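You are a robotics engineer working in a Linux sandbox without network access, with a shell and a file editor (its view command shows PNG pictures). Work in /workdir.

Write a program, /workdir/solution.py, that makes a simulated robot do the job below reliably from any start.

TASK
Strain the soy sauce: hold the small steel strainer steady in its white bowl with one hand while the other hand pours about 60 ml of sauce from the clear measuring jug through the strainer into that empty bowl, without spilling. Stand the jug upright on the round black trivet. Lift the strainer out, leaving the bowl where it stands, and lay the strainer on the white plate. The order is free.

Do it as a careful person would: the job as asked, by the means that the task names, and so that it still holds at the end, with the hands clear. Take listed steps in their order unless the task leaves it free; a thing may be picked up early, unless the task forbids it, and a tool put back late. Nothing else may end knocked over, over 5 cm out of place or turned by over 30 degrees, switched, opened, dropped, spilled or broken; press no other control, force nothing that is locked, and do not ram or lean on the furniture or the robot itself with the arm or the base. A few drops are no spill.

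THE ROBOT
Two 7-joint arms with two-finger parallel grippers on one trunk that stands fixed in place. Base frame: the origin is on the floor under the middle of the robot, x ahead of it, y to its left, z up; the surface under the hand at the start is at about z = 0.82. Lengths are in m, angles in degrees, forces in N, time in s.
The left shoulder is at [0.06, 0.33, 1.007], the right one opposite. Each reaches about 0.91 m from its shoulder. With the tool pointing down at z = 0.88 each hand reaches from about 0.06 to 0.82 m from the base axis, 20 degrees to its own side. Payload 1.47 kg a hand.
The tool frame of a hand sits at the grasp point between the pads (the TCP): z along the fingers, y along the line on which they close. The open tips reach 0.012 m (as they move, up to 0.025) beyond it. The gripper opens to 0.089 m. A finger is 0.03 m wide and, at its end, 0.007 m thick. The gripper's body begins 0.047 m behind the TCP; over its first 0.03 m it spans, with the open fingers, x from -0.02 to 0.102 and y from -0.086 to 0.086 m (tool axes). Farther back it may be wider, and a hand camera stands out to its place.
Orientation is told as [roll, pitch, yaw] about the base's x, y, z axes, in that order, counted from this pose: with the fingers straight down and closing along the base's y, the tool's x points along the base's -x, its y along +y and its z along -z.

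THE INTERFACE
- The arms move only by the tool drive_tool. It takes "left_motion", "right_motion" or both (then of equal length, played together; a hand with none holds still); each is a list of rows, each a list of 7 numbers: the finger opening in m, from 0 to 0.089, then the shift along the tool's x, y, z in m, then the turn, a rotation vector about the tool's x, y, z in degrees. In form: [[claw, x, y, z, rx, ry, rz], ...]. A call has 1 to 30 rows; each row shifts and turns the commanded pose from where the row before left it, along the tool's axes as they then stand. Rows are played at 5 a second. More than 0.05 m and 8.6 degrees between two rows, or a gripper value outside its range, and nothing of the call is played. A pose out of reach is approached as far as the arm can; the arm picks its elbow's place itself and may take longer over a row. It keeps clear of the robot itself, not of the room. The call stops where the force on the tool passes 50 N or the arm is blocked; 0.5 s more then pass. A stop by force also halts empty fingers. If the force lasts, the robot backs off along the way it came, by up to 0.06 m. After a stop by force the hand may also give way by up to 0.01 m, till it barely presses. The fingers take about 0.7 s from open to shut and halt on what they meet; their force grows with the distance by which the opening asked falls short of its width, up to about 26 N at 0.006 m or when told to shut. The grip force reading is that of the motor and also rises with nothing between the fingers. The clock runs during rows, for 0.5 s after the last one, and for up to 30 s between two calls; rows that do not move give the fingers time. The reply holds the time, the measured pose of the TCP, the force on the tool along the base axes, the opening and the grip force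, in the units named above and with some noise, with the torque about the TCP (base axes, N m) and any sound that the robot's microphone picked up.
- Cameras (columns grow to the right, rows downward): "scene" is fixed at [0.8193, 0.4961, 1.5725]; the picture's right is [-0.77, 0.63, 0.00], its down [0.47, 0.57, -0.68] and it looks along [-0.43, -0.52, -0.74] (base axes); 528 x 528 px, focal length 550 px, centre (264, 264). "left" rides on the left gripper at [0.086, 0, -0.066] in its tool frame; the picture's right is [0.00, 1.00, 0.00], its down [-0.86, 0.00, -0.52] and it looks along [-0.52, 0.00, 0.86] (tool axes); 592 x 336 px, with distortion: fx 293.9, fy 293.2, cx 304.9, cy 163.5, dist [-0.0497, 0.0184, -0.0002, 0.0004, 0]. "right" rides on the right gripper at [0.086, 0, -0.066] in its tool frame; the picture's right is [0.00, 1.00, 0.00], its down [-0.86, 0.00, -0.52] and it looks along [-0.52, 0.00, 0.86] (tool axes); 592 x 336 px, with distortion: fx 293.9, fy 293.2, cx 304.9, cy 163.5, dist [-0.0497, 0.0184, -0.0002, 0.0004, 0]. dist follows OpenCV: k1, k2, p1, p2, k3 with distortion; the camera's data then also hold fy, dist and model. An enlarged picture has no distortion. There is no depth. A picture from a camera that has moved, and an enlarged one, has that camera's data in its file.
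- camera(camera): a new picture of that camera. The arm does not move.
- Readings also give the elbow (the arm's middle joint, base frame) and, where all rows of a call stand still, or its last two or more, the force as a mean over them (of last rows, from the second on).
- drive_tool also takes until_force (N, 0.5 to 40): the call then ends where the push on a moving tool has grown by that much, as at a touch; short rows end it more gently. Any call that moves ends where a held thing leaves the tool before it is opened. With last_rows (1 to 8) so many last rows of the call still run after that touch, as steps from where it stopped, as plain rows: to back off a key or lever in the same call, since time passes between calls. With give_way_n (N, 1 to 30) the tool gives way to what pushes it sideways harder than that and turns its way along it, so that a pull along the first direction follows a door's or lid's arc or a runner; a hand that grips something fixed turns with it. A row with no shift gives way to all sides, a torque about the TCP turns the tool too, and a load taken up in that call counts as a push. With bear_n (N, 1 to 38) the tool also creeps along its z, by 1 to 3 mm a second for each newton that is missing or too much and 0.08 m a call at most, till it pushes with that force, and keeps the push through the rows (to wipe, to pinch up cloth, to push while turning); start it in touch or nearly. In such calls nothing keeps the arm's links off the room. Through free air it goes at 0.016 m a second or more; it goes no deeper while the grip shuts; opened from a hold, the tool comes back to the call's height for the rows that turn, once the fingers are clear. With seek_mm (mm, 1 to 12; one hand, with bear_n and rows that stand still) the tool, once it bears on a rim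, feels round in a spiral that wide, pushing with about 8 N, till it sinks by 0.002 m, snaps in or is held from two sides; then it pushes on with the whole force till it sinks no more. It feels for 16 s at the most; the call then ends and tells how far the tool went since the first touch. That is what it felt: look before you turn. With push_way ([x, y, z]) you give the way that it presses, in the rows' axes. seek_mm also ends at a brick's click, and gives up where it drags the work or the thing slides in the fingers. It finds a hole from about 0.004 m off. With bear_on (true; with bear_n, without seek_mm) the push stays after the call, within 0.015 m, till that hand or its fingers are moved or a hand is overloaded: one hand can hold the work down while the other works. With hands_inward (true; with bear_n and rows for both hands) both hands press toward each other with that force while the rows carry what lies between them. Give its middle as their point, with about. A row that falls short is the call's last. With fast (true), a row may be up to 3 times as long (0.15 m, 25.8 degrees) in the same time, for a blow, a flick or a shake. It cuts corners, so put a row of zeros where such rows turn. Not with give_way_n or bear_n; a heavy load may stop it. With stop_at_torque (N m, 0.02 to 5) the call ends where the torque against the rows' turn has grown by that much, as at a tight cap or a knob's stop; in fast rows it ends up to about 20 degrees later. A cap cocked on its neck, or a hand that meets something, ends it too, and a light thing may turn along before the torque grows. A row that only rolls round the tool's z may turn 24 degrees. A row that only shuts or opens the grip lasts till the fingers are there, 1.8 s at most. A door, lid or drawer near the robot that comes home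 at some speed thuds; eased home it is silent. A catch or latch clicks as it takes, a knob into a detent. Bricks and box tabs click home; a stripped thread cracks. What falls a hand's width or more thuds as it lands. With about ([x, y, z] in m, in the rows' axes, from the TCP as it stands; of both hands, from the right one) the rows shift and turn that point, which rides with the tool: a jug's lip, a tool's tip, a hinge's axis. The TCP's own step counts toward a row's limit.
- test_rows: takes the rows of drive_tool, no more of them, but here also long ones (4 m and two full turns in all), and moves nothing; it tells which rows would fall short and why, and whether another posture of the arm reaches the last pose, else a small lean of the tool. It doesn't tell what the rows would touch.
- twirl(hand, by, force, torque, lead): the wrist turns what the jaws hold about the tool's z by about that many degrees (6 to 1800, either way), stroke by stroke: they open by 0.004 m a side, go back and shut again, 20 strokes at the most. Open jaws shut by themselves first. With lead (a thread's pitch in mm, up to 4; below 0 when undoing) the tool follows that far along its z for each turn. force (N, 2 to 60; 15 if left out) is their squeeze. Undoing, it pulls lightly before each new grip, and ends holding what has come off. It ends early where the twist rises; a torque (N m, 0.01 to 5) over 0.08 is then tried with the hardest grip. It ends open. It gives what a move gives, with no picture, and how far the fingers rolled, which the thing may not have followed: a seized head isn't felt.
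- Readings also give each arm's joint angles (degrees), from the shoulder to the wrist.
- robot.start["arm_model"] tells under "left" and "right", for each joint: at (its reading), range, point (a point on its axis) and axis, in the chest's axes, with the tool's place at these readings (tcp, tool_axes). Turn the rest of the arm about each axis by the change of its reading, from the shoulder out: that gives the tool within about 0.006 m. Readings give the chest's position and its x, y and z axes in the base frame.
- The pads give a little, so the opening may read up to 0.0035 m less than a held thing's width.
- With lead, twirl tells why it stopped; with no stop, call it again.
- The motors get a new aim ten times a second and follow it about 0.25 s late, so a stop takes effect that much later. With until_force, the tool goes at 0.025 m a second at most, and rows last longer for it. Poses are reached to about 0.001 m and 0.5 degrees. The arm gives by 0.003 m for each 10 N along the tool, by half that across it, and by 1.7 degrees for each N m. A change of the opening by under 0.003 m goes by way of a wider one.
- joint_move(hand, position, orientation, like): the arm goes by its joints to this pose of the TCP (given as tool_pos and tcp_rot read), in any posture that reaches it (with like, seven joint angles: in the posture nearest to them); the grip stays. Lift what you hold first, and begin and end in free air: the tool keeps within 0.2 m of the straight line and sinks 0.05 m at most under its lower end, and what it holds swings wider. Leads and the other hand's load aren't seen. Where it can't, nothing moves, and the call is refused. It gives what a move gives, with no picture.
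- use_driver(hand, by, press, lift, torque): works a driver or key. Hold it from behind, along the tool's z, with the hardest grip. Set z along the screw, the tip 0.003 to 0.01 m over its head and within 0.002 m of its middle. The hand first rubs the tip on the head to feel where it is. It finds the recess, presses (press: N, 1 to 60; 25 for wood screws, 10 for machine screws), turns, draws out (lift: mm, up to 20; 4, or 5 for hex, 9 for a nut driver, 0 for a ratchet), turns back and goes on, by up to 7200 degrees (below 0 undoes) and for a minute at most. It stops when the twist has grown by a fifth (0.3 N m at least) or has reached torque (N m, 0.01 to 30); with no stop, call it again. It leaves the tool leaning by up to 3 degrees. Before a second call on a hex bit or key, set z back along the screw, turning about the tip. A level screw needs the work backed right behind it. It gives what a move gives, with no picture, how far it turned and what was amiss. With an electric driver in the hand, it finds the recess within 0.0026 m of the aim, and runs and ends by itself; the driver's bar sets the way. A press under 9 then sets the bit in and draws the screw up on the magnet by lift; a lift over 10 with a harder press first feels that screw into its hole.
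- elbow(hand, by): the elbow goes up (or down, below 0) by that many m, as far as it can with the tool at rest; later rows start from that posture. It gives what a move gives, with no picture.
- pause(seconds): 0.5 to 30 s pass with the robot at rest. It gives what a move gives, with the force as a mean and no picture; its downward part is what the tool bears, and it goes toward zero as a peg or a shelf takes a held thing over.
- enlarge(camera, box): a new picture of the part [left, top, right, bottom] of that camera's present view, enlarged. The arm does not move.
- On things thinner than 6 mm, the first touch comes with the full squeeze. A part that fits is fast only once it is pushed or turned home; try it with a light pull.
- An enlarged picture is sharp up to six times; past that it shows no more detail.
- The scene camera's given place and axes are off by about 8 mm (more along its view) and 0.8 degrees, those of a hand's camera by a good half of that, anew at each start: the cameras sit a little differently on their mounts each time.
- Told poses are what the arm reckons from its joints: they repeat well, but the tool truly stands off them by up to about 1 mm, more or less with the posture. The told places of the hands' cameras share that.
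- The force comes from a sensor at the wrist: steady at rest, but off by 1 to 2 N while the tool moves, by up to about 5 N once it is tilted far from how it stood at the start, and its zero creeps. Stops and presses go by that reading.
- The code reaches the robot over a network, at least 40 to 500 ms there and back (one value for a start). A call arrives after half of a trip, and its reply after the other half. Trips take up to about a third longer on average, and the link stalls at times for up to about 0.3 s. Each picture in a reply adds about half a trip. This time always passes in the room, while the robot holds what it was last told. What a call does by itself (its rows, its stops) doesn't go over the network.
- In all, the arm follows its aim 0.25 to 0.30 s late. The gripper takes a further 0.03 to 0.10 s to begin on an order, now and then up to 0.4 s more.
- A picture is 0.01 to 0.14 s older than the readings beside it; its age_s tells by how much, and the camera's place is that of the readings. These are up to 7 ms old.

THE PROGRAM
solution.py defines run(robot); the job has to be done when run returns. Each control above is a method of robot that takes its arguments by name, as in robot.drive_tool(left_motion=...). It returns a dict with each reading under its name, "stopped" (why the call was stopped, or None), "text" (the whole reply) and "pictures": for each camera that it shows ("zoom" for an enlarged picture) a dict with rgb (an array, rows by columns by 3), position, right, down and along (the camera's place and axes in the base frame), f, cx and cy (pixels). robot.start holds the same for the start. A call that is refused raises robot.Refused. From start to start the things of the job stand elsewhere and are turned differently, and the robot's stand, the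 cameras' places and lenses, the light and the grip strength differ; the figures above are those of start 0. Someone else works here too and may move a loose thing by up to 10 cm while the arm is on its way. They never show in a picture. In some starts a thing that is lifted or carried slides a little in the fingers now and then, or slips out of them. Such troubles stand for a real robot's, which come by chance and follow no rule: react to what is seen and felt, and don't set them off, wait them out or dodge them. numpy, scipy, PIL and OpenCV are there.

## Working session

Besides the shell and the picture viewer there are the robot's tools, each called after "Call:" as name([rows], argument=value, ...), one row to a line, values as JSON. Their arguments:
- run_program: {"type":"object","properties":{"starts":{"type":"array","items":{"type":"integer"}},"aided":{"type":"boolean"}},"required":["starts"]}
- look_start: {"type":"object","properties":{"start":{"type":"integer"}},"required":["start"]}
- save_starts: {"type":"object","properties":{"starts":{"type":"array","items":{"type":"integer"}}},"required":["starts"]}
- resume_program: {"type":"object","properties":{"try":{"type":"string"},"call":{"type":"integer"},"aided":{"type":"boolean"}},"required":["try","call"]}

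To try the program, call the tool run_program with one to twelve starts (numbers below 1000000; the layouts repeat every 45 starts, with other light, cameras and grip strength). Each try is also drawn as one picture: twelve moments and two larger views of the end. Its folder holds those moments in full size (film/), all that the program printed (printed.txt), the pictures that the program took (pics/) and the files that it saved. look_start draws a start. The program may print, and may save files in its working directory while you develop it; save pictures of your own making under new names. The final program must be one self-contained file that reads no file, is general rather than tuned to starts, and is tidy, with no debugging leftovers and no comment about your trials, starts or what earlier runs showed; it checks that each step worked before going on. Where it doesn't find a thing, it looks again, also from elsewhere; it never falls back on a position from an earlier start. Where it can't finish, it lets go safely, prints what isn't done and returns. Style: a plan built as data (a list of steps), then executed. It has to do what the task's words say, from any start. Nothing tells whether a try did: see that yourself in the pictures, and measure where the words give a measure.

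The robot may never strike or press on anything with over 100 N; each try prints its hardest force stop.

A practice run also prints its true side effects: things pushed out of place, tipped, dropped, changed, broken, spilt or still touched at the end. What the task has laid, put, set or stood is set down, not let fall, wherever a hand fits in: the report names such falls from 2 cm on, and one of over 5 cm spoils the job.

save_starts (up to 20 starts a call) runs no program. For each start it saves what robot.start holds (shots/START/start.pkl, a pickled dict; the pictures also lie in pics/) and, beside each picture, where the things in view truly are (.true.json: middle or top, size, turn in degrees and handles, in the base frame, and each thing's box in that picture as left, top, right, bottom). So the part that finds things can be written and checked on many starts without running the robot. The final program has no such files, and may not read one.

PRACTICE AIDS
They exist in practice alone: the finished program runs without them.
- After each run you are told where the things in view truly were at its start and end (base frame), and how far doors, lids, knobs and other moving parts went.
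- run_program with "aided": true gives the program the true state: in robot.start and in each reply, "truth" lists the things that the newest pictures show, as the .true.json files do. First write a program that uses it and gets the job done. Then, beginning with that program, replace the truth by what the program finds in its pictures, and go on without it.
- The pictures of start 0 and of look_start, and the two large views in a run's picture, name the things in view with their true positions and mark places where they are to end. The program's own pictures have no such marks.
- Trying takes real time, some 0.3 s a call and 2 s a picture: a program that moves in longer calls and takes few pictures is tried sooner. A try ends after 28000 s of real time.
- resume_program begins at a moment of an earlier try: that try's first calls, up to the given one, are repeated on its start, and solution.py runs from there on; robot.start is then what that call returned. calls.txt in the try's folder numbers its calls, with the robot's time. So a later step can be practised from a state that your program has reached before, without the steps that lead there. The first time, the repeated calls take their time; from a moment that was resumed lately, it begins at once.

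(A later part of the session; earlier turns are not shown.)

View /workdir/dev/v.png

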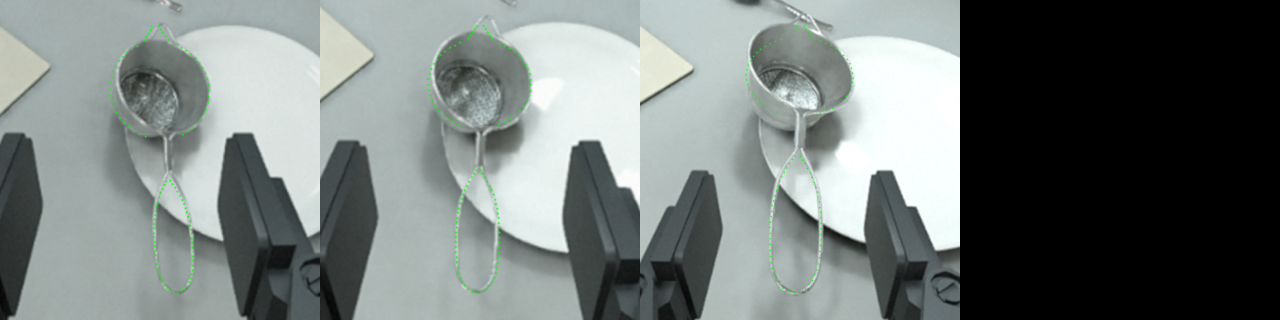

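```bash
cd /workdir; wc -l src/*.py; cat build.sh; cat src/a_*.py src/b_*.py
```

```text
   90 src/a_head.py
  134 src/b_vision.py
  180 src/c_models.py
  303 src/d_robot.py
  342 src/e_steps.py
   73 src/f_plan.py
 1122 total
#!/bin/bash
cd /workdir
if [ "$1" = dev ]; then cat src/[a-f]_*.py dev/log.py > solution.py; else cat src/[a-f]_*.py > solution.py; fi
python -c "import ast;ast.parse(open('solution.py').read())" && wc -l solution.py
"""Strain soy sauce from a measuring jug into a bowl with a two-armed robot."""
from contextlib import suppress
from dataclasses import dataclass, replace
from itertools import product
from typing import Callable

import cv2
import numpy as np
from scipy.ndimage import gaussian_filter1d, map_coordinates, maximum_filter1d
from scipy.spatial.transform import Rotation

UP = np.array([0.0, 0.0, 1.0])
TABLE = 0.82
TOOL_DOWN = np.diag([-1.0, 1.0, -1.0])


# ---------------------------------------------------------------- geometry

def heading(azimuth):
    a = np.radians(azimuth)
    return np.stack([np.cos(a), np.sin(a), 0 * a], -1)


def bearing(vector):
    return np.degrees(np.arctan2(vector[1], vector[0]))


def wrap(angle):
    return (angle + 180) % 360 - 180


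def at_height(point, z):
    return np.array([point[0], point[1], z])


def apart(a, b):
    """Distance between two places, seen from above."""
    return np.hypot(a[0] - b[0], a[1] - b[1])


def corner(a, b, opposite):
    """Angle between two sides of a triangle."""
    return np.degrees(np.arccos((a * a + b * b - opposite * opposite) / (2 * a * b)))


def turn(x=0.0, y=0.0, z=0.0):
    return Rotation.from_euler("xyz", [x, y, z], degrees=True).as_matrix()


def pose(position, axes=np.eye(3)):
    matrix = np.eye(4)
    matrix[:3, :3], matrix[:3, 3] = axes, position
    return matrix


def shifted(matrix, shift):
    return pose(shift) @ matrix


def upright(matrix, z):
    """The pose made level, at this height."""
    return pose(at_height(matrix[:3, 3], z), turn(z=bearing(matrix[:3, 0])))


def placed(matrix, points):
    return points @ matrix[:3, :3].T + matrix[:3, 3]


def aim(azimuth, pitch):
    """Tool axes with the fingers along the azimuth, pitched down, and the camera on top."""
    return turn(z=azimuth) @ turn(y=pitch - 90) @ np.diag([1.0, -1.0, -1.0])


def gap(a, b):
    """Distance and angle between two poses."""
    angle = Rotation.from_matrix(a[:3, :3].T @ b[:3, :3]).magnitude()
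    return np.linalg.norm(a[:3, 3] - b[:3, 3]), np.degrees(angle)


def blend(a, b, u):
    spin = Rotation.from_matrix(a[:3, :3].T @ b[:3, :3]).as_rotvec()
    return pose(a[:3, 3] + u * (b[:3, 3] - a[:3, 3]), a[:3, :3] @ Rotation.from_rotvec(u * spin).as_matrix())


def arc(radius, z, start=0, end=360, n=60):
    return radius * heading(start + (np.arange(n) + 0.5) * (end - start) / n) + z * UP


def stroke(a, b, n):
    return np.linspace(a, b, n)


# ------------------------------------------------------------------ vision

# What an outline looks like: lighter, darker or just different on its left; a bright line, a line of any shade,
# or the rim of clear plastic, which shows as a bright line or as a step.
LIGHT, DARK, EDGE, LINE, WIRE, RIM = range(6)


class View:
    """A picture with its camera; `mount` corrects the camera's told pose."""

    def __init__(self, picture, mount=np.eye(4)):
        self.told = pose(picture["position"], np.column_stack([picture[k] for k in ("right", "down", "along")]))
        self.camera = self.told @ mount
        self.focal = np.array([picture["f"], picture.get("fy", picture["f"])])
        self.centre = np.array([picture["cx"], picture["cy"]])
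        self.dist = picture.get("dist") if picture.get("dist") is not None else [0] * 5
        self.rgb = np.asarray(picture["rgb"], np.float32)
        self.size = np.array(self.rgb.shape[1::-1])
        self.grey = np.log(cv2.GaussianBlur(self.rgb.mean(2), (0, 0), 0.8) + 25)
        self.hidden = np.zeros(self.grey.shape, np.uint8)

    def project(self, points):
        local = (points - self.camera[:3, 3]) @ self.camera[:3, :3]
        flat = np.clip(local[..., :2] / np.maximum(local[..., 2:], 1e-3), -1.5, 1.5)
        r2 = (flat ** 2).sum(-1, keepdims=True)
        return self.centre + self.focal * flat * (1 + self.dist[0] * r2 + self.dist[1] * r2 ** 2)

    def sees(self, pixels):
        inside = ((pixels > 2) & (pixels < self.size - 2)).all(-1)
        return inside & (self.sample(self.hidden, pixels, order=0) == 0)

    @staticmethod
    def sample(image, pixels, order=1):
        return map_coordinates(image, [pixels[..., 1] - 0.5, pixels[..., 0] - 0.5], order=order, mode="nearest")

    def hide(self, points):
        """Leave out the part of the picture that a convex body covers."""
        cv2.fillConvexPoly(self.hidden, cv2.convexHull(self.project(points).astype(np.int32)), 1)


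def trace(view, outlines):
    """Pixels of the outlines, the normals to their left in the picture, and their kinds."""
    pixels = [view.project(points) for points, _ in outlines]
    along = np.vstack([np.gradient(p, axis=0) for p in pixels])
    along /= np.linalg.norm(along, axis=1, keepdims=True) + 1e-9
    kinds = np.concatenate([np.full(len(points), kind) for points, kind in outlines])
    return np.vstack(pixels), along[:, ::-1] * [1, -1], kinds


def evidence(view, pixels, normals, kinds, offsets, width):
    """Contrast of the right kind at each outline point, for each offset along its normal."""
    def across(shift):
        spots = pixels[:, None] + (offsets + shift)[None, :, None] * normals[:, None]
        side = 1.5 * normals[:, None, ::-1] * [1, -1]
        return sum(view.sample(view.grey, spots + k * side) for k in (-1, 0, 1)) / 3

    step = across(1.5) - across(-1.5)
    middle, left, right = across(0), across(width), across(-width)
    ridge, groove = middle - np.maximum(left, right), np.minimum(left, right) - middle
    contrast = np.choose(kinds[:, None], [step, -step, np.abs(step), ridge, np.maximum(ridge, groove),
                                          np.maximum(1.5 * ridge, 0.6 * np.abs(step))])
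    return np.maximum(contrast, 0) * view.sees(pixels[:, None] + offsets[None, :, None] * normals[:, None])


def fit(view, model, guess, reach, faint=0.03, width=3.0, stiffness=0.0, rounds=7):
    """Adjust the numbers of `model`, within `reach` of the guess, till its outlines lie on the picture's."""
    rng = np.random.default_rng(0)
    guess, reach = np.array(guess, float), np.array(reach, float)
    best = guess.copy()
    for scale in 0.55 ** np.arange(rounds):
        pixels, normals, kinds = trace(view, model(best))
        moves = np.array([((trace(view, model(best + 0.01 * d))[0] - pixels) * normals).sum(1) * 100
                          for d in np.diag(scale * reach)])
        span = np.clip(np.abs(moves).sum(0).max(), 3, 80)
        offsets = np.arange(-span, span, 0.5)
        table = np.log1p(evidence(view, pixels, normals, kinds, offsets, width) / faint)
        table = gaussian_filter1d(table, 0.5 + span / 15, axis=1)
        table -= table.mean(1, keepdims=True)
        middle = np.zeros(len(best))
        for spread, count in ((1, 1500), (0.3, 400), (0.1, 400)):
            tries = np.vstack([middle, middle + spread * rng.uniform(-1, 1, (count, len(best)))])
            index = np.clip(np.rint((tries @ moves + span) * 2).astype(int), 0, len(offsets) - 1)
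            strain = (((best - guess) / reach + tries * scale) ** 2).sum(1)
            middle = tries[np.argmax(table[np.arange(len(pixels)), index].mean(1) - stiffness * strain)]
        best += middle * scale * reach
    return best


def support(view, outlines, faint, width):
    """For each outline in view, the share of it that stands out in the picture."""
    pixels, normals, kinds = trace(view, outlines)
    contrast = evidence(view, pixels, normals, kinds, np.arange(-6, 7) * max(1.0, width / 4), width)
    shown = contrast[:, 5:8].max(1) > np.maximum(faint, 0.8 * contrast.max(1))
    parts = np.split(np.column_stack([shown, view.sees(pixels)]), np.cumsum([len(p) for p, _ in outlines])[:-1])
    return [part[part[:, 1], 0].mean() for part in parts if part[:, 1].mean() > 0.2]


def tones(view, place, radius, height):
    """Darker, middle and lighter shade of a level disc, against what surrounds it."""
    def shades(reaches):
        pixels = view.project(placed(place, np.vstack([arc(radius * reach, height) for reach in reaches])))
        return view.sample(view.rgb.mean(2), pixels[view.sees(pixels)])

    inside, outside = shades(np.linspace(0.2, 0.85, 8)), shades([1.15, 1.25])
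    if min(len(inside), len(outside)) < 10:
        return np.full(3, np.nan)
    return np.percentile(inside, [15, 50, 85]) / (np.median(outside) + 1)


def ground_grid(area, step):
    (x0, x1), (y0, y1) = area
    x, y = np.meshgrid(np.arange(x0, x1, step), np.arange(y0, y1, step), indexing="ij")
    return np.stack([x, y, 0 * x], -1)


def scan(view, rings, base, area, count, step=0.002):
    """The likeliest places in the area for something that shows these level rings (radius, height, kind, contrast)."""
    pad = int(max(ring[0] for ring in rings) / step) + 5
    grid = ground_grid([(low - pad * step, high + pad * step) for low, high in area], step)
    rows, cols = np.array(grid.shape[:2]) - 2 * pad
    score = np.zeros((rows, cols), np.float32)
    for radius, height, kind, full in rings:
        pixels = view.project(grid + (base + height) * UP)
        plan = np.where(view.sees(pixels), view.sample(view.grey, pixels), np.nan)
        for way in arc(1, 0, n=48):
            corners = [pad + np.rint(way[:2] * (radius / step + k)).astype(int) for k in (-2, 0, 2)]
            inner, middle, outer = (plan[i:i + rows, j:j + cols] for i, j in corners)
            contrast = {LIGHT: inner - outer, DARK: outer - inner, LINE: middle - np.maximum(inner, outer)}[kind]
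            score += np.nan_to_num(np.clip(contrast / full, -0.3, 1))
    peaks = np.argwhere(score == cv2.dilate(score, np.ones((21, 21), np.uint8)))
    peaks = peaks[np.argsort(-score[tuple(peaks.T)])[:count]]
    return [grid[i + pad, j + pad] + base * UP for i, j in peaks]
```

```bash
cd /workdir; cat src/c_*.py
```

```text
def finger_outlines(opening):
    """Silhouette of the two fingers in the tool frame, the gripper being wide open."""
    edges = [((0.0153, 0.0076, -0.002), (0.0153, 0.0076, 0.010)), ((0.0153, 0.0066, 0.012), (0.0153, 0.003, 0.012)),
             ((0.011, 0, 0.0118), (-0.011, 0, 0.0118)), ((-0.0137, 0, 0.008), (-0.0137, 0, -0.008))]
    return [(((stroke(a, b, 10) + [0, opening / 2, 0]) * [1, side, 1])[::side], DARK)
            for a, b in edges for side in (1, -1)]


def calibrate(picture, tool, opening):
    """How a hand's camera truly sits on its mount, from where it shows the fingers; None if they don't show."""
    view = View(picture)

    def fingers(shift):
        return [(placed(tool, points) - view.told[:3, :3] @ shift, kind) for points, kind in finger_outlines(opening)]

    shift = fit(view, fingers, [0, 0, 0], [0.01, 0.01, 0.015], faint=0.15)
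    return pose(shift) if np.mean(support(view, fingers(shift), 0.15, 3.0)) > 0.6 else None


def hide_fingers(view, tool, opening):
    for side in (1, -1):
        for thickness, tip in ((0.010, 0.027 - 0.15 * opening), (0.018, 0.019 - 0.15 * opening), (0.034, -0.016)):
            view.hide(placed(tool, np.array([[x, side * (opening / 2 + y), z] for x in (-0.016, 0.017)
                                             for y in (-0.001, thickness) for z in (-0.05, tip)])))


# ------------------------------------------------------------------ things

# Each thing is described in its own frame: origin under the middle of its round part, x toward its handle.
JUG_HEIGHT, JUG_RIM, JUG_FOOT, JUG_BAR = 0.145, 0.060, 0.051, 0.0935
JUG_LIP = np.array([-0.073, 0, JUG_HEIGHT])
BASKET_HEIGHT, BASKET_RIM = 0.042, 0.0385
BOARD_TOP, TRIVET_TOP, PLATE_FLOOR, BOWL_FLOOR = TABLE + 0.004, TABLE + 0.018, TABLE + 0.006, TABLE + 0.008


def jug_body():
    return np.vstack([arc(JUG_RIM + 0.004, JUG_HEIGHT), arc(JUG_FOOT + 0.004, 0), JUG_LIP * 1.05]
                     + [[0.103, y, z] for y in (-0.015, 0.015) for z in (0.02, 0.142)])


def jug_outlines(eye):
    """Rim, spout, and both edges of the handle as they show from `eye`."""
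    angles = np.concatenate([np.arange(-147.5, 150, 5), np.arange(152, 210, 4)])
    flare = np.exp(-((angles[:, None] - 180) / 18) ** 2)
    rim, spout = np.split((0.0577 + 0.0107 * flare) * heading(angles) + (JUG_HEIGHT + 0.003 * flare) * UP, [60])
    bend = np.array([0.074, 0, 0.113]) + 0.0198 * heading(np.linspace(80, 10, 8))[:, [0, 2, 1]]
    spine = np.vstack([stroke([0.062, 0, 0.133], [0.074, 0, 0.133], 6), bend,
                       stroke([0.094, 0, 0.11], [0.092, 0, 0.04], 12)])
    along = np.gradient(spine, axis=0)
    thin = np.cross(along / np.linalg.norm(along, axis=1, keepdims=True), [0, 1, 0])
    normal = np.cross(along, eye - spine)
    wide, deep = 0.011 * normal[:, 1:2], 0.0052 * (normal * thin).sum(1, keepdims=True)
    bulge = (0.011 * wide * [0, 1, 0] + 0.0052 * deep * thin) / np.hypot(wide, deep)
    return [(rim, RIM), (spout, RIM), (np.vstack([spine + bulge, (spine - bulge)[::-1]]), EDGE)]


def held_jug_outlines(eye):
    """The jug's outlines and the long marks of its scale."""
    marks = [arc(JUG_FOOT + 0.05 * z, z, -111, -95, 10)[::way] for z, way in ((0.0685, 1), (0.0965, -1), (0.123, 1))]
    return jug_outlines(eye) + [(np.vstack(marks), WIRE)]


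def standing_jug_outlines(eye, poured=0.0):
    """The jug's outlines and the far shore of the sauce."""
    far = bearing(eye) + 180
    spread = 180 if np.hypot(eye[0], eye[1]) < 0.06 else 90
    return jug_outlines(eye) + [(arc(0.0483, 0.027 - poured / 7700, far - spread, far + spread, 30), DARK)]


def strainer_outlines(eye):
    """Ring of the basket with its hook, and wire loop of the handle."""
    hook = [stroke([-0.040, y, BASKET_HEIGHT], [-0.052, y / 4, BASKET_HEIGHT], 5) for y in (0.0095, -0.0095)]
    ring = np.vstack([arc(BASKET_RIM, BASKET_HEIGHT, 18, 160, 20), hook[0], hook[1][::-1],
                      arc(BASKET_RIM, BASKET_HEIGHT, 200, 342, 20)])
    reach = np.array([695, 745, 805, 865, 925, 985, 1045, 1105, 1165, 1225, 1285, 1345, 1395, 1435]) * 1e-4
    half = np.array([15, 45, 76, 100, 117, 128, 134, 136, 135, 131, 124, 111, 90, 55]) * 1e-4
    side = np.column_stack([reach, half, np.full(len(reach), BASKET_HEIGHT + 0.001)])
    loop = np.vstack([side, [0.1455, 0, BASKET_HEIGHT + 0.001], side[::-1] * [1, -1, 1]])
    return [(ring, RIM), (np.insert(loop, np.arange(1, len(loop)), (loop[1:] + loop[:-1]) / 2, axis=0), WIRE)]


def trivet_outlines(eye):
    """Its top edge on the far side, its lower edge on the near side."""
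    ring = arc(0.0895, 0.0175)
    return [(ring - 0.009 * UP * (ring[:, :2] @ eye[:2] > 0.0895 ** 2)[:, None], DARK)]


@dataclass
class Shape:
    """How a thing looks: rings to find it by, outlines to place it by, and a test of its shades."""

    base: float
    rings: list
    shades: Callable
    enough: float
    outlines: Callable = None
    turns: bool = False
    faint: float = 0.03
    line: float = 0.003
    slack: float = 0.008
    tips: tuple = ()

    def seen_from(self, view, place):
        eye = placed(np.linalg.inv(place), view.camera[:3, 3])
        outlines = self.outlines(eye) if self.outlines else [(arc(r, z), kind) for r, z, kind, _ in self.rings]
        return [(placed(place, points), kind) for points, kind in outlines]

    def width(self, view, place):
        return np.clip(self.line * view.focal[0] / np.linalg.norm(place[:3, 3] - view.camera[:3, 3]), 2.5, 12)

    def match(self, view, place, least_in_view=0.25):
        """How well the picture bears out the thing at this place, from 0 to 1."""
        outlines = self.seen_from(view, place)
        if view.sees(trace(view, outlines)[0]).mean() < least_in_view:
            return 0.0
        shares = support(view, outlines, self.faint, self.width(view, place))
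        return np.exp(np.mean(np.log(np.maximum(shares or [0], 0.01))))

    def adjust(self, view, move, reach, stiffness=0.0):
        """The pose move(numbers), with numbers within reach of zero, that suits the picture best."""
        start = np.zeros(len(reach))
        return move(fit(view, lambda x: self.seen_from(view, move(x)), start, reach, self.faint,
                        self.width(view, move(start)), stiffness))

    def refine(self, view, place, shift=0.008):
        """Best place near a given one for the thing standing upright."""
        return self.adjust(view, lambda x: shifted(place, [x[0], x[1], 0]) @ pose(0, turn(z=x[2] * self.turns)),
                           [shift, shift, 750 * shift])

    def askew(self, view, place):
        """The place itself or, if that fits badly, one where the thing lies higher, lower or tipped onto its handle."""
        if self.match(view, place) >= self.enough:
            return place
        top = pose(self.rings[0][1] * UP)
        middle = (place @ top)[:3, 3]
        ray = (view.camera[:3, 3] - middle) / (view.camera[2, 3] - middle[2])
        starts = [pose(middle + rise * ray, turn(y=tip, z=bearing(place[:3, 0])))
                  for rise, tip in product((-0.01, 0, 0.012), self.tips)]
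        fits = [self.adjust(view, lambda x: start @ pose(x[:3], turn(*x[3:])) @ np.linalg.inv(top),
                            [0.006, 0.006, 0.006, 6, 6, 5], 0.03) for start in starts]
        return max([place] + fits, key=lambda fitted: self.match(view, fitted) + 0.08 * (fitted is place))

    def facings(self, view, spot):
        """The thing at this spot, turned in the few ways that suit the picture best."""
        if not self.turns:
            return [pose(spot)]
        places, merit = [pose(spot, turn(z=yaw)) for yaw in range(0, 360, 3)], []
        for place in places:
            traced = trace(view, self.seen_from(view, place))
            found = np.log1p(evidence(view, *traced, np.arange(-7.0, 8.0), self.width(view, place)) / self.faint)
            merit.append((found[:, 5:10].max(1) - found.mean(1)).sum())
        peaks = np.flatnonzero(merit == maximum_filter1d(merit, 9, mode="wrap"))
        return [places[k] for k in sorted(peaks, key=lambda k: -merit[k])[:2]]

    def find(self, view, area, base, least_in_view, likely):
        """Place of the thing, within the area or at one of the likely places; None if it doesn't show."""
        spots = [spot for spot in scan(view, self.rings, base, area, 4)
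                 if self.shades(*tones(view, pose(spot), *self.rings[0][:2]))]
        places = [self.refine(view, place, self.slack) for spot in spots[:2] for place in self.facings(view, spot)]
        places.sort(key=lambda place: -self.match(view, place, least_in_view))
        places += [self.refine(view, place, 0.006) for place in places[:1] + likely]
        if not places:
            return None
        best = self.askew(view, max(places, key=lambda place: self.match(view, place, least_in_view)))
        return best if self.match(view, best, least_in_view) >= self.enough else None


JUG = Shape(TABLE, [(0.048, 0.022, DARK, 0.3), (0.058, JUG_HEIGHT, LINE, 0.04)],
            lambda dark, middle, light: dark < 0.17, 0.55, standing_jug_outlines, turns=True, faint=0.015)
HELD_JUG = replace(JUG, outlines=held_jug_outlines, line=0.002)
STRAINER = Shape(BOWL_FLOOR, [(BASKET_RIM, BASKET_HEIGHT, LINE, 0.15), (BASKET_RIM, BASKET_HEIGHT, DARK, 0.15)],
                 lambda dark, middle, light: middle > 0.2, 0.55, strainer_outlines, turns=True, line=0.002, slack=0.02,
                 tips=(0, 11, 22))
BOWL = Shape(BOARD_TOP, [(0.0493, 0.041, LINE, 0.1)], lambda dark, middle, light: middle < 0.8, 0.5, line=0.005)
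PLATE = Shape(TABLE, [(0.0992, 0.0195, LIGHT, 0.2)], lambda dark, middle, light: light > 1.0, 0.65, faint=0.08)
TRIVET = Shape(TABLE, [(0.0895, 0.016, DARK, 0.3)], lambda dark, middle, light: dark > 0.1 and middle < 0.6, 0.6,
               trivet_outlines, faint=0.1)
SHAPES = {"jug": JUG, "strainer": STRAINER, "bowl": BOWL, "plate": PLATE, "trivet": TRIVET}
```

```bash
cd /workdir; cat src/d_*.py
```

```text
# ------------------------------------------------------------------- robot

WRIST = np.array([0, 0, -0.25])


class Setback(Exception):
    """Something did not work out; the plan takes stock and may try again."""


def require(condition, complaint):
    if not condition:
        raise Setback(complaint)


class Hand:
    """One arm with its gripper, its camera and what it holds."""

    def __init__(self, cell, side, thing, gape, thickness, retreat):
        self.cell, self.side, self.sign = cell, side, 1 if side == "left" else -1
        self.thing, self.gape, self.thickness, self.retreat = thing, gape, thickness, retreat
        self.shoulder = np.array([0.06, 0.33 * self.sign, 1.007])
        self.goal = self.tool()
        self.claw = min(self.read("opening"), 0.089)
        self.load = None
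        picture = cell.reply["pictures"][side]
        self.mount = calibrate(picture, self.goal, self.read("opening"))
        self.lens = np.linalg.inv(self.goal) @ View(picture).told

    def read(self, name):
        return self.cell.reply[f"{self.side}_{name}"]

    def tool(self):
        return pose(self.read("tool_pos"), turn(*self.read("tcp_rot")) @ TOOL_DOWN)

    def outward(self, point):
        return bearing(point - self.shoulder)

    def follow(self, poses, **options):
        """Play poses as rows; raises a Setback where the arm is stopped or falls short."""
        rows = []
        for before, after in zip([self.goal] + poses, poses):
            step = np.linalg.inv(before) @ after
            spin = Rotation.from_matrix(step[:3, :3]).as_rotvec(degrees=True)
            rows.append([float(value) for value in (self.claw, *step[:3, 3], *spin)])
        for first in range(0, len(rows), 30):
            self.cell.call("drive_tool", **{f"{self.side}_motion": rows[first:first + 30]}, **options)
            if self.cell.reply["stopped"]:
                self.goal = self.tool()
                raise Setback(self.cell.reply["stopped"])
        distance, angle = gap(poses[-1], self.tool())
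        self.goal = poses[-1] if distance < 0.003 and angle < 1.2 else self.tool()
        require(distance < 0.012 and angle < 5, f"the {self.side} arm fell short of its goal")

    def glide(self, path, speed=0.2, spin=40.0, **options):
        """Follow path(0..1), easing in and out, at these top speeds (m/s, degrees/s)."""
        offset = np.linalg.inv(path(0)) @ self.goal

        def joined(u):
            return path(u) @ blend(offset, np.eye(4), u)

        steps = np.array([gap(joined(u), joined(u + 0.05)) for u in np.arange(20) * 0.05])
        count = int(np.ceil(20 * 5 * np.pi / 2 * (steps / [speed, spin]).max())) + 1
        self.follow([joined(0.5 - 0.5 * np.cos(np.pi * (k + 1) / count)) for k in range(count)], **options)

    def move(self, goal, speed=0.2, spin=40.0, **options):
        start = self.goal
        self.glide(lambda u: blend(start, goal, u), speed, spin, **options)

    def shift(self, by, speed=0.2, **options):
        self.move(shifted(self.goal, by), speed, **options)

    def rise(self, height):
        if self.goal[2, 3] < height - 0.005:
            self.shift((height - self.goal[2, 3]) * UP)

    def posture(self, goal):
        """Joint angles, roughly, that reach a pose with the elbow on top, clear of the table and the other arm."""
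        upper, fore = 0.298, 0.351
        wrist = placed(goal, WRIST) - self.shoulder
        span = min(np.linalg.norm(wrist), upper + fore - 0.01)
        lean = 80 - np.degrees(np.arcsin(wrist[2] / span)) - corner(upper, span, fore)
        bend = 203 - corner(upper, fore, span)
        forearm = turn(y=lean + bend, z=bearing(wrist))
        twist, tilt, roll = Rotation.from_matrix(forearm.T @ goal[:3, :3]).as_euler("ZYZ", degrees=True)
        return [-self.sign * bearing(wrist), lean, 0, bend, -self.sign * twist, tilt, -self.sign * wrap(roll + 180)]

    def travel(self, goal):
        """Take the empty hand through free air to a pose."""
        distance, angle = gap(goal, self.goal)
        if distance < 0.002 and angle < 1:
            return
        if distance < 0.06 and angle < 15:
            return self.move(goal)
        angles = Rotation.from_matrix(goal[:3, :3] @ TOOL_DOWN).as_euler("xyz", degrees=True)
        self.cell.call("joint_move", hand=self.side, position=goal[:3, 3].tolist(), orientation=angles.tolist(),
                       like=[float(angle) for angle in self.posture(goal)])
        self.goal = self.tool()
        require(not self.cell.reply["stopped"], self.cell.reply["stopped"])

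    def viewpoint(self, point, distance, slope, azimuth=0.0):
        """The pose in which the camera looks down at a place by `slope`, from this far."""
        axes = aim(azimuth, slope - np.degrees(np.arccos(self.lens[2, 2])))
        return pose(point - axes @ (self.lens[:3, 3] + distance * self.lens[:3, 2]), axes)

    def park(self):
        self.let_go()
        self.travel(self.viewpoint(np.array([0.45, 0.38 * self.sign, TABLE]), 0.48, 85))

    def swing(self, goal):
        """Travel to a pose; the other hand, if it is empty, gets out of the way first."""
        other = self.cell.right if self is self.cell.left else self.cell.left
        if other.load is None:
            other.park()
        self.travel(goal)

    def watch(self, *viewpoint):
        self.let_go()
        self.swing(self.viewpoint(*viewpoint))
        return self.look()

    def look(self):
        picture = self.cell.call("camera", camera=self.side)["pictures"][self.side]
        if self.mount is None and self.read("opening") > 0.085:
            self.mount = calibrate(picture, self.tool(), self.read("opening"))
        view = self.view_of(picture)
        hide_fingers(view, self.tool_in(view), self.read("opening"))
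        return view

    def tool_in(self, view):
        """Where the tool stood for this view."""
        return view.told @ np.linalg.inv(self.lens)

    def enlarge(self, box):
        return self.view_of(self.cell.call("enlarge", camera=self.side, box=box)["pictures"]["zoom"])

    def view_of(self, picture):
        return View(picture, np.eye(4) if self.mount is None else self.mount)

    def grip(self, opening):
        self.claw = opening
        self.follow([self.goal])
        return self.read("opening")

    def take(self, place):
        """Shut the fingers on this hand's thing, which stands at `place`."""
        self.grip(0)
        require(self.holds(), f"the fingers missed the {self.thing}")
        self.load = np.linalg.inv(self.goal) @ place

    def holds(self):
        return self.claw == 0 and self.thickness[0] < self.read("opening") < self.thickness[1]

    def held(self):
        return self.goal @ self.load

    def regard(self, shape, view):
        """Pose of the held thing in a view; it may have slid along the pads or tipped about them."""
        tool = self.tool_in(view)
        fits = []
        for slide, tip in product((0, -0.008, 0.008, -0.016), (0, -7, 7, -14, 14, -22)):
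            start = pose([slide, 0, 0], turn(y=tip)) @ self.load
            place = shape.adjust(view, lambda x: tool @ pose(x[:3], turn(*x[3:])) @ start,
                                 [0.006, 0.002, 0.006, 3, 4, 3], 0.03)
            fits.append((shape.match(view, place) - 5 * abs(slide) - 0.005 * abs(tip), place))
            if fits[-1][0] >= shape.enough:
                break
        merit, place = max(fits, key=lambda found: found[0])
        require(merit > 0.25, f"the {self.thing} does not show in the fingers")
        return place

    def carry(self, path, speed, spin, **options):
        """Take what the hand holds along path(0..1)."""
        grasp = np.linalg.inv(self.load)
        self.glide(lambda u: path(u) @ grasp, speed, spin, **options)
        require(self.holds(), f"the {self.thing} has left the fingers")

    def bring(self, place, speed, spin=20.0, **options):
        start = self.held()
        self.carry(lambda u: blend(start, place, u), speed, spin, **options)

    def upthrust(self):
        self.cell.call("pause", seconds=0.6)
        return self.read("ft_force")[2]

    def lower(self, depth, push):
        """Go down by at most `depth`, till what lies below pushes back with `push`; False if nothing does."""
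        free, floor = self.upthrust(), self.goal[2, 3] - depth
        for _ in range(5):
            with suppress(Setback):
                self.shift((floor - self.goal[2, 3]) * UP, 0.012, until_force=push + 2)
            if self.upthrust() - free > push:
                return True
            if self.goal[2, 3] < floor + 0.002:
                break
        return False

    def let_go(self):
        """Open the fingers and draw them back from what they held."""
        if self.load is not None:
            self.cell.note(self.thing, self.held())
            self.load = None
        if self.claw == 0:
            self.grip(self.gape)
        if self.goal[2, 3] < 1.0 and self.retreat:
            self.move(self.goal @ pose([0, 0, -self.retreat]), 0.08)
        self.rise(1.07)


WHOLE_TABLE = [(0.15, 1.0), (-0.7, 0.6)]
# Where to look for things: the hand, the place on the table, the camera's distance and its slope.
OVERVIEW = ("left", (0.45, 0.14), 0.50, 85)
LOOKOUTS = [("right", (0.45, -0.38), 0.48, 85), ("left", (0.68, 0.12), 0.45, 72), OVERVIEW,
            ("left", (0.55, 0.34), 0.45, 78), ("left", (0.45, 0.0), 0.42, 88), ("right", (0.70, 0.0), 0.42, 65),
            ("right", (0.45, -0.15), 0.42, 85)]


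def around(point, reach):
    return [(point[0] - reach, point[0] + reach), (point[1] - reach, point[1] + reach)]


class Cell:
    """The robot, and what it knows of the table."""

    def __init__(self, robot):
        self.robot, self.reply = robot, robot.start
        self.left = Hand(self, "left", "jug", gape=0.03, thickness=(0.006, 0.015), retreat=0.05)
        self.right = Hand(self, "right", "strainer", gape=0.055, thickness=(0.02, 0.034), retreat=0.0)
        self.places = dict.fromkeys(SHAPES)
        self.proof = dict.fromkeys(SHAPES, 0.42)
        self.poured = 0.0

    def call(self, name, **arguments):
        try:
            self.reply = {**self.reply, **getattr(self.robot, name)(**arguments)}
        except self.robot.Refused as refusal:
            raise Setback(str(refusal)) from refusal
        return self.reply

    def shape(self, name):
        if name == "jug":
            return replace(JUG, outlines=lambda eye: standing_jug_outlines(eye, self.poured))
        return SHAPES[name]

    def standing(self, name, place):
        """Pose of a thing that stands upright at or below this place, on whatever lies there."""
        trivet = self.places["trivet"]
        raised = name == "jug" and trivet is not None and apart(place[:3, 3], trivet[:3, 3]) < 0.06
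        return upright(place, TRIVET_TOP if raised else SHAPES[name].base)

    def note(self, name, place):
        self.places[name] = self.standing(name, place)

    def spot(self, name, view, near, reach=0.14, least_in_view=0.5):
        """Look for a thing in a view, within reach of a place, and note it if it is there."""
        known = self.places[name]
        likely = [self.standing(name, known)] if known is not None and apart(known[:3, 3], near) < reach else []
        base = self.standing(name, pose(near))[2, 3]
        place = self.shape(name).find(view, around(near, reach), base, least_in_view, likely)
        if place is not None:
            self.places[name] = place
        return place is not None

    def find(self, name, view, least_in_view=0.5):
        """Place of a thing that should be in this view; if it isn't, it counts as lost."""
        if not self.spot(name, view, self.places[name][:3, 3], least_in_view=least_in_view):
            self.places[name] = None
            raise Setback(f"the {name} is not where it was")
        return self.places[name]

    def confirm(self, name, view):
        """Exact place of a thing, from a view close by; one that had to be sought again needs less proof."""
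        shape = self.shape(name)
        place = shape.askew(view, shape.refine(view, self.places[name], 0.005))
        if shape.match(view, place) < self.proof[name]:
            self.proof[name] *= 0.75
            raise Setback(f"the {name} does not show where it was")
        self.places[name] = place
        return place

    def look_out(self, side, point, distance, slope):
        view = getattr(self, side).watch(at_height(point, TABLE), distance, slope)
        if self.left.load is not None:
            view.hide(placed(self.left.held(), jug_body()))
        return view

    def search(self, names):
        """Look down on the table with the free hands till these things are found."""
        for side, point, distance, slope in LOOKOUTS:
            lost = [name for name in names if self.places[name] is None]
            if lost and getattr(self, side).load is None:
                view = self.look_out(side, point, distance, slope)
                for name in lost:
                    self.spot(name, view, at_height(point, TABLE), 0.27, 0.6)

    def where(self, name):
        """Known place of a thing, searched for if it is lost; the hand that steadies the strainer is freed for that."""
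        if self.places[name] is None and self.left.load is not None:
            self.right.let_go()
        self.search([name])
        require(self.places[name] is not None, f"the {name} was not found")
        return self.places[name]
```

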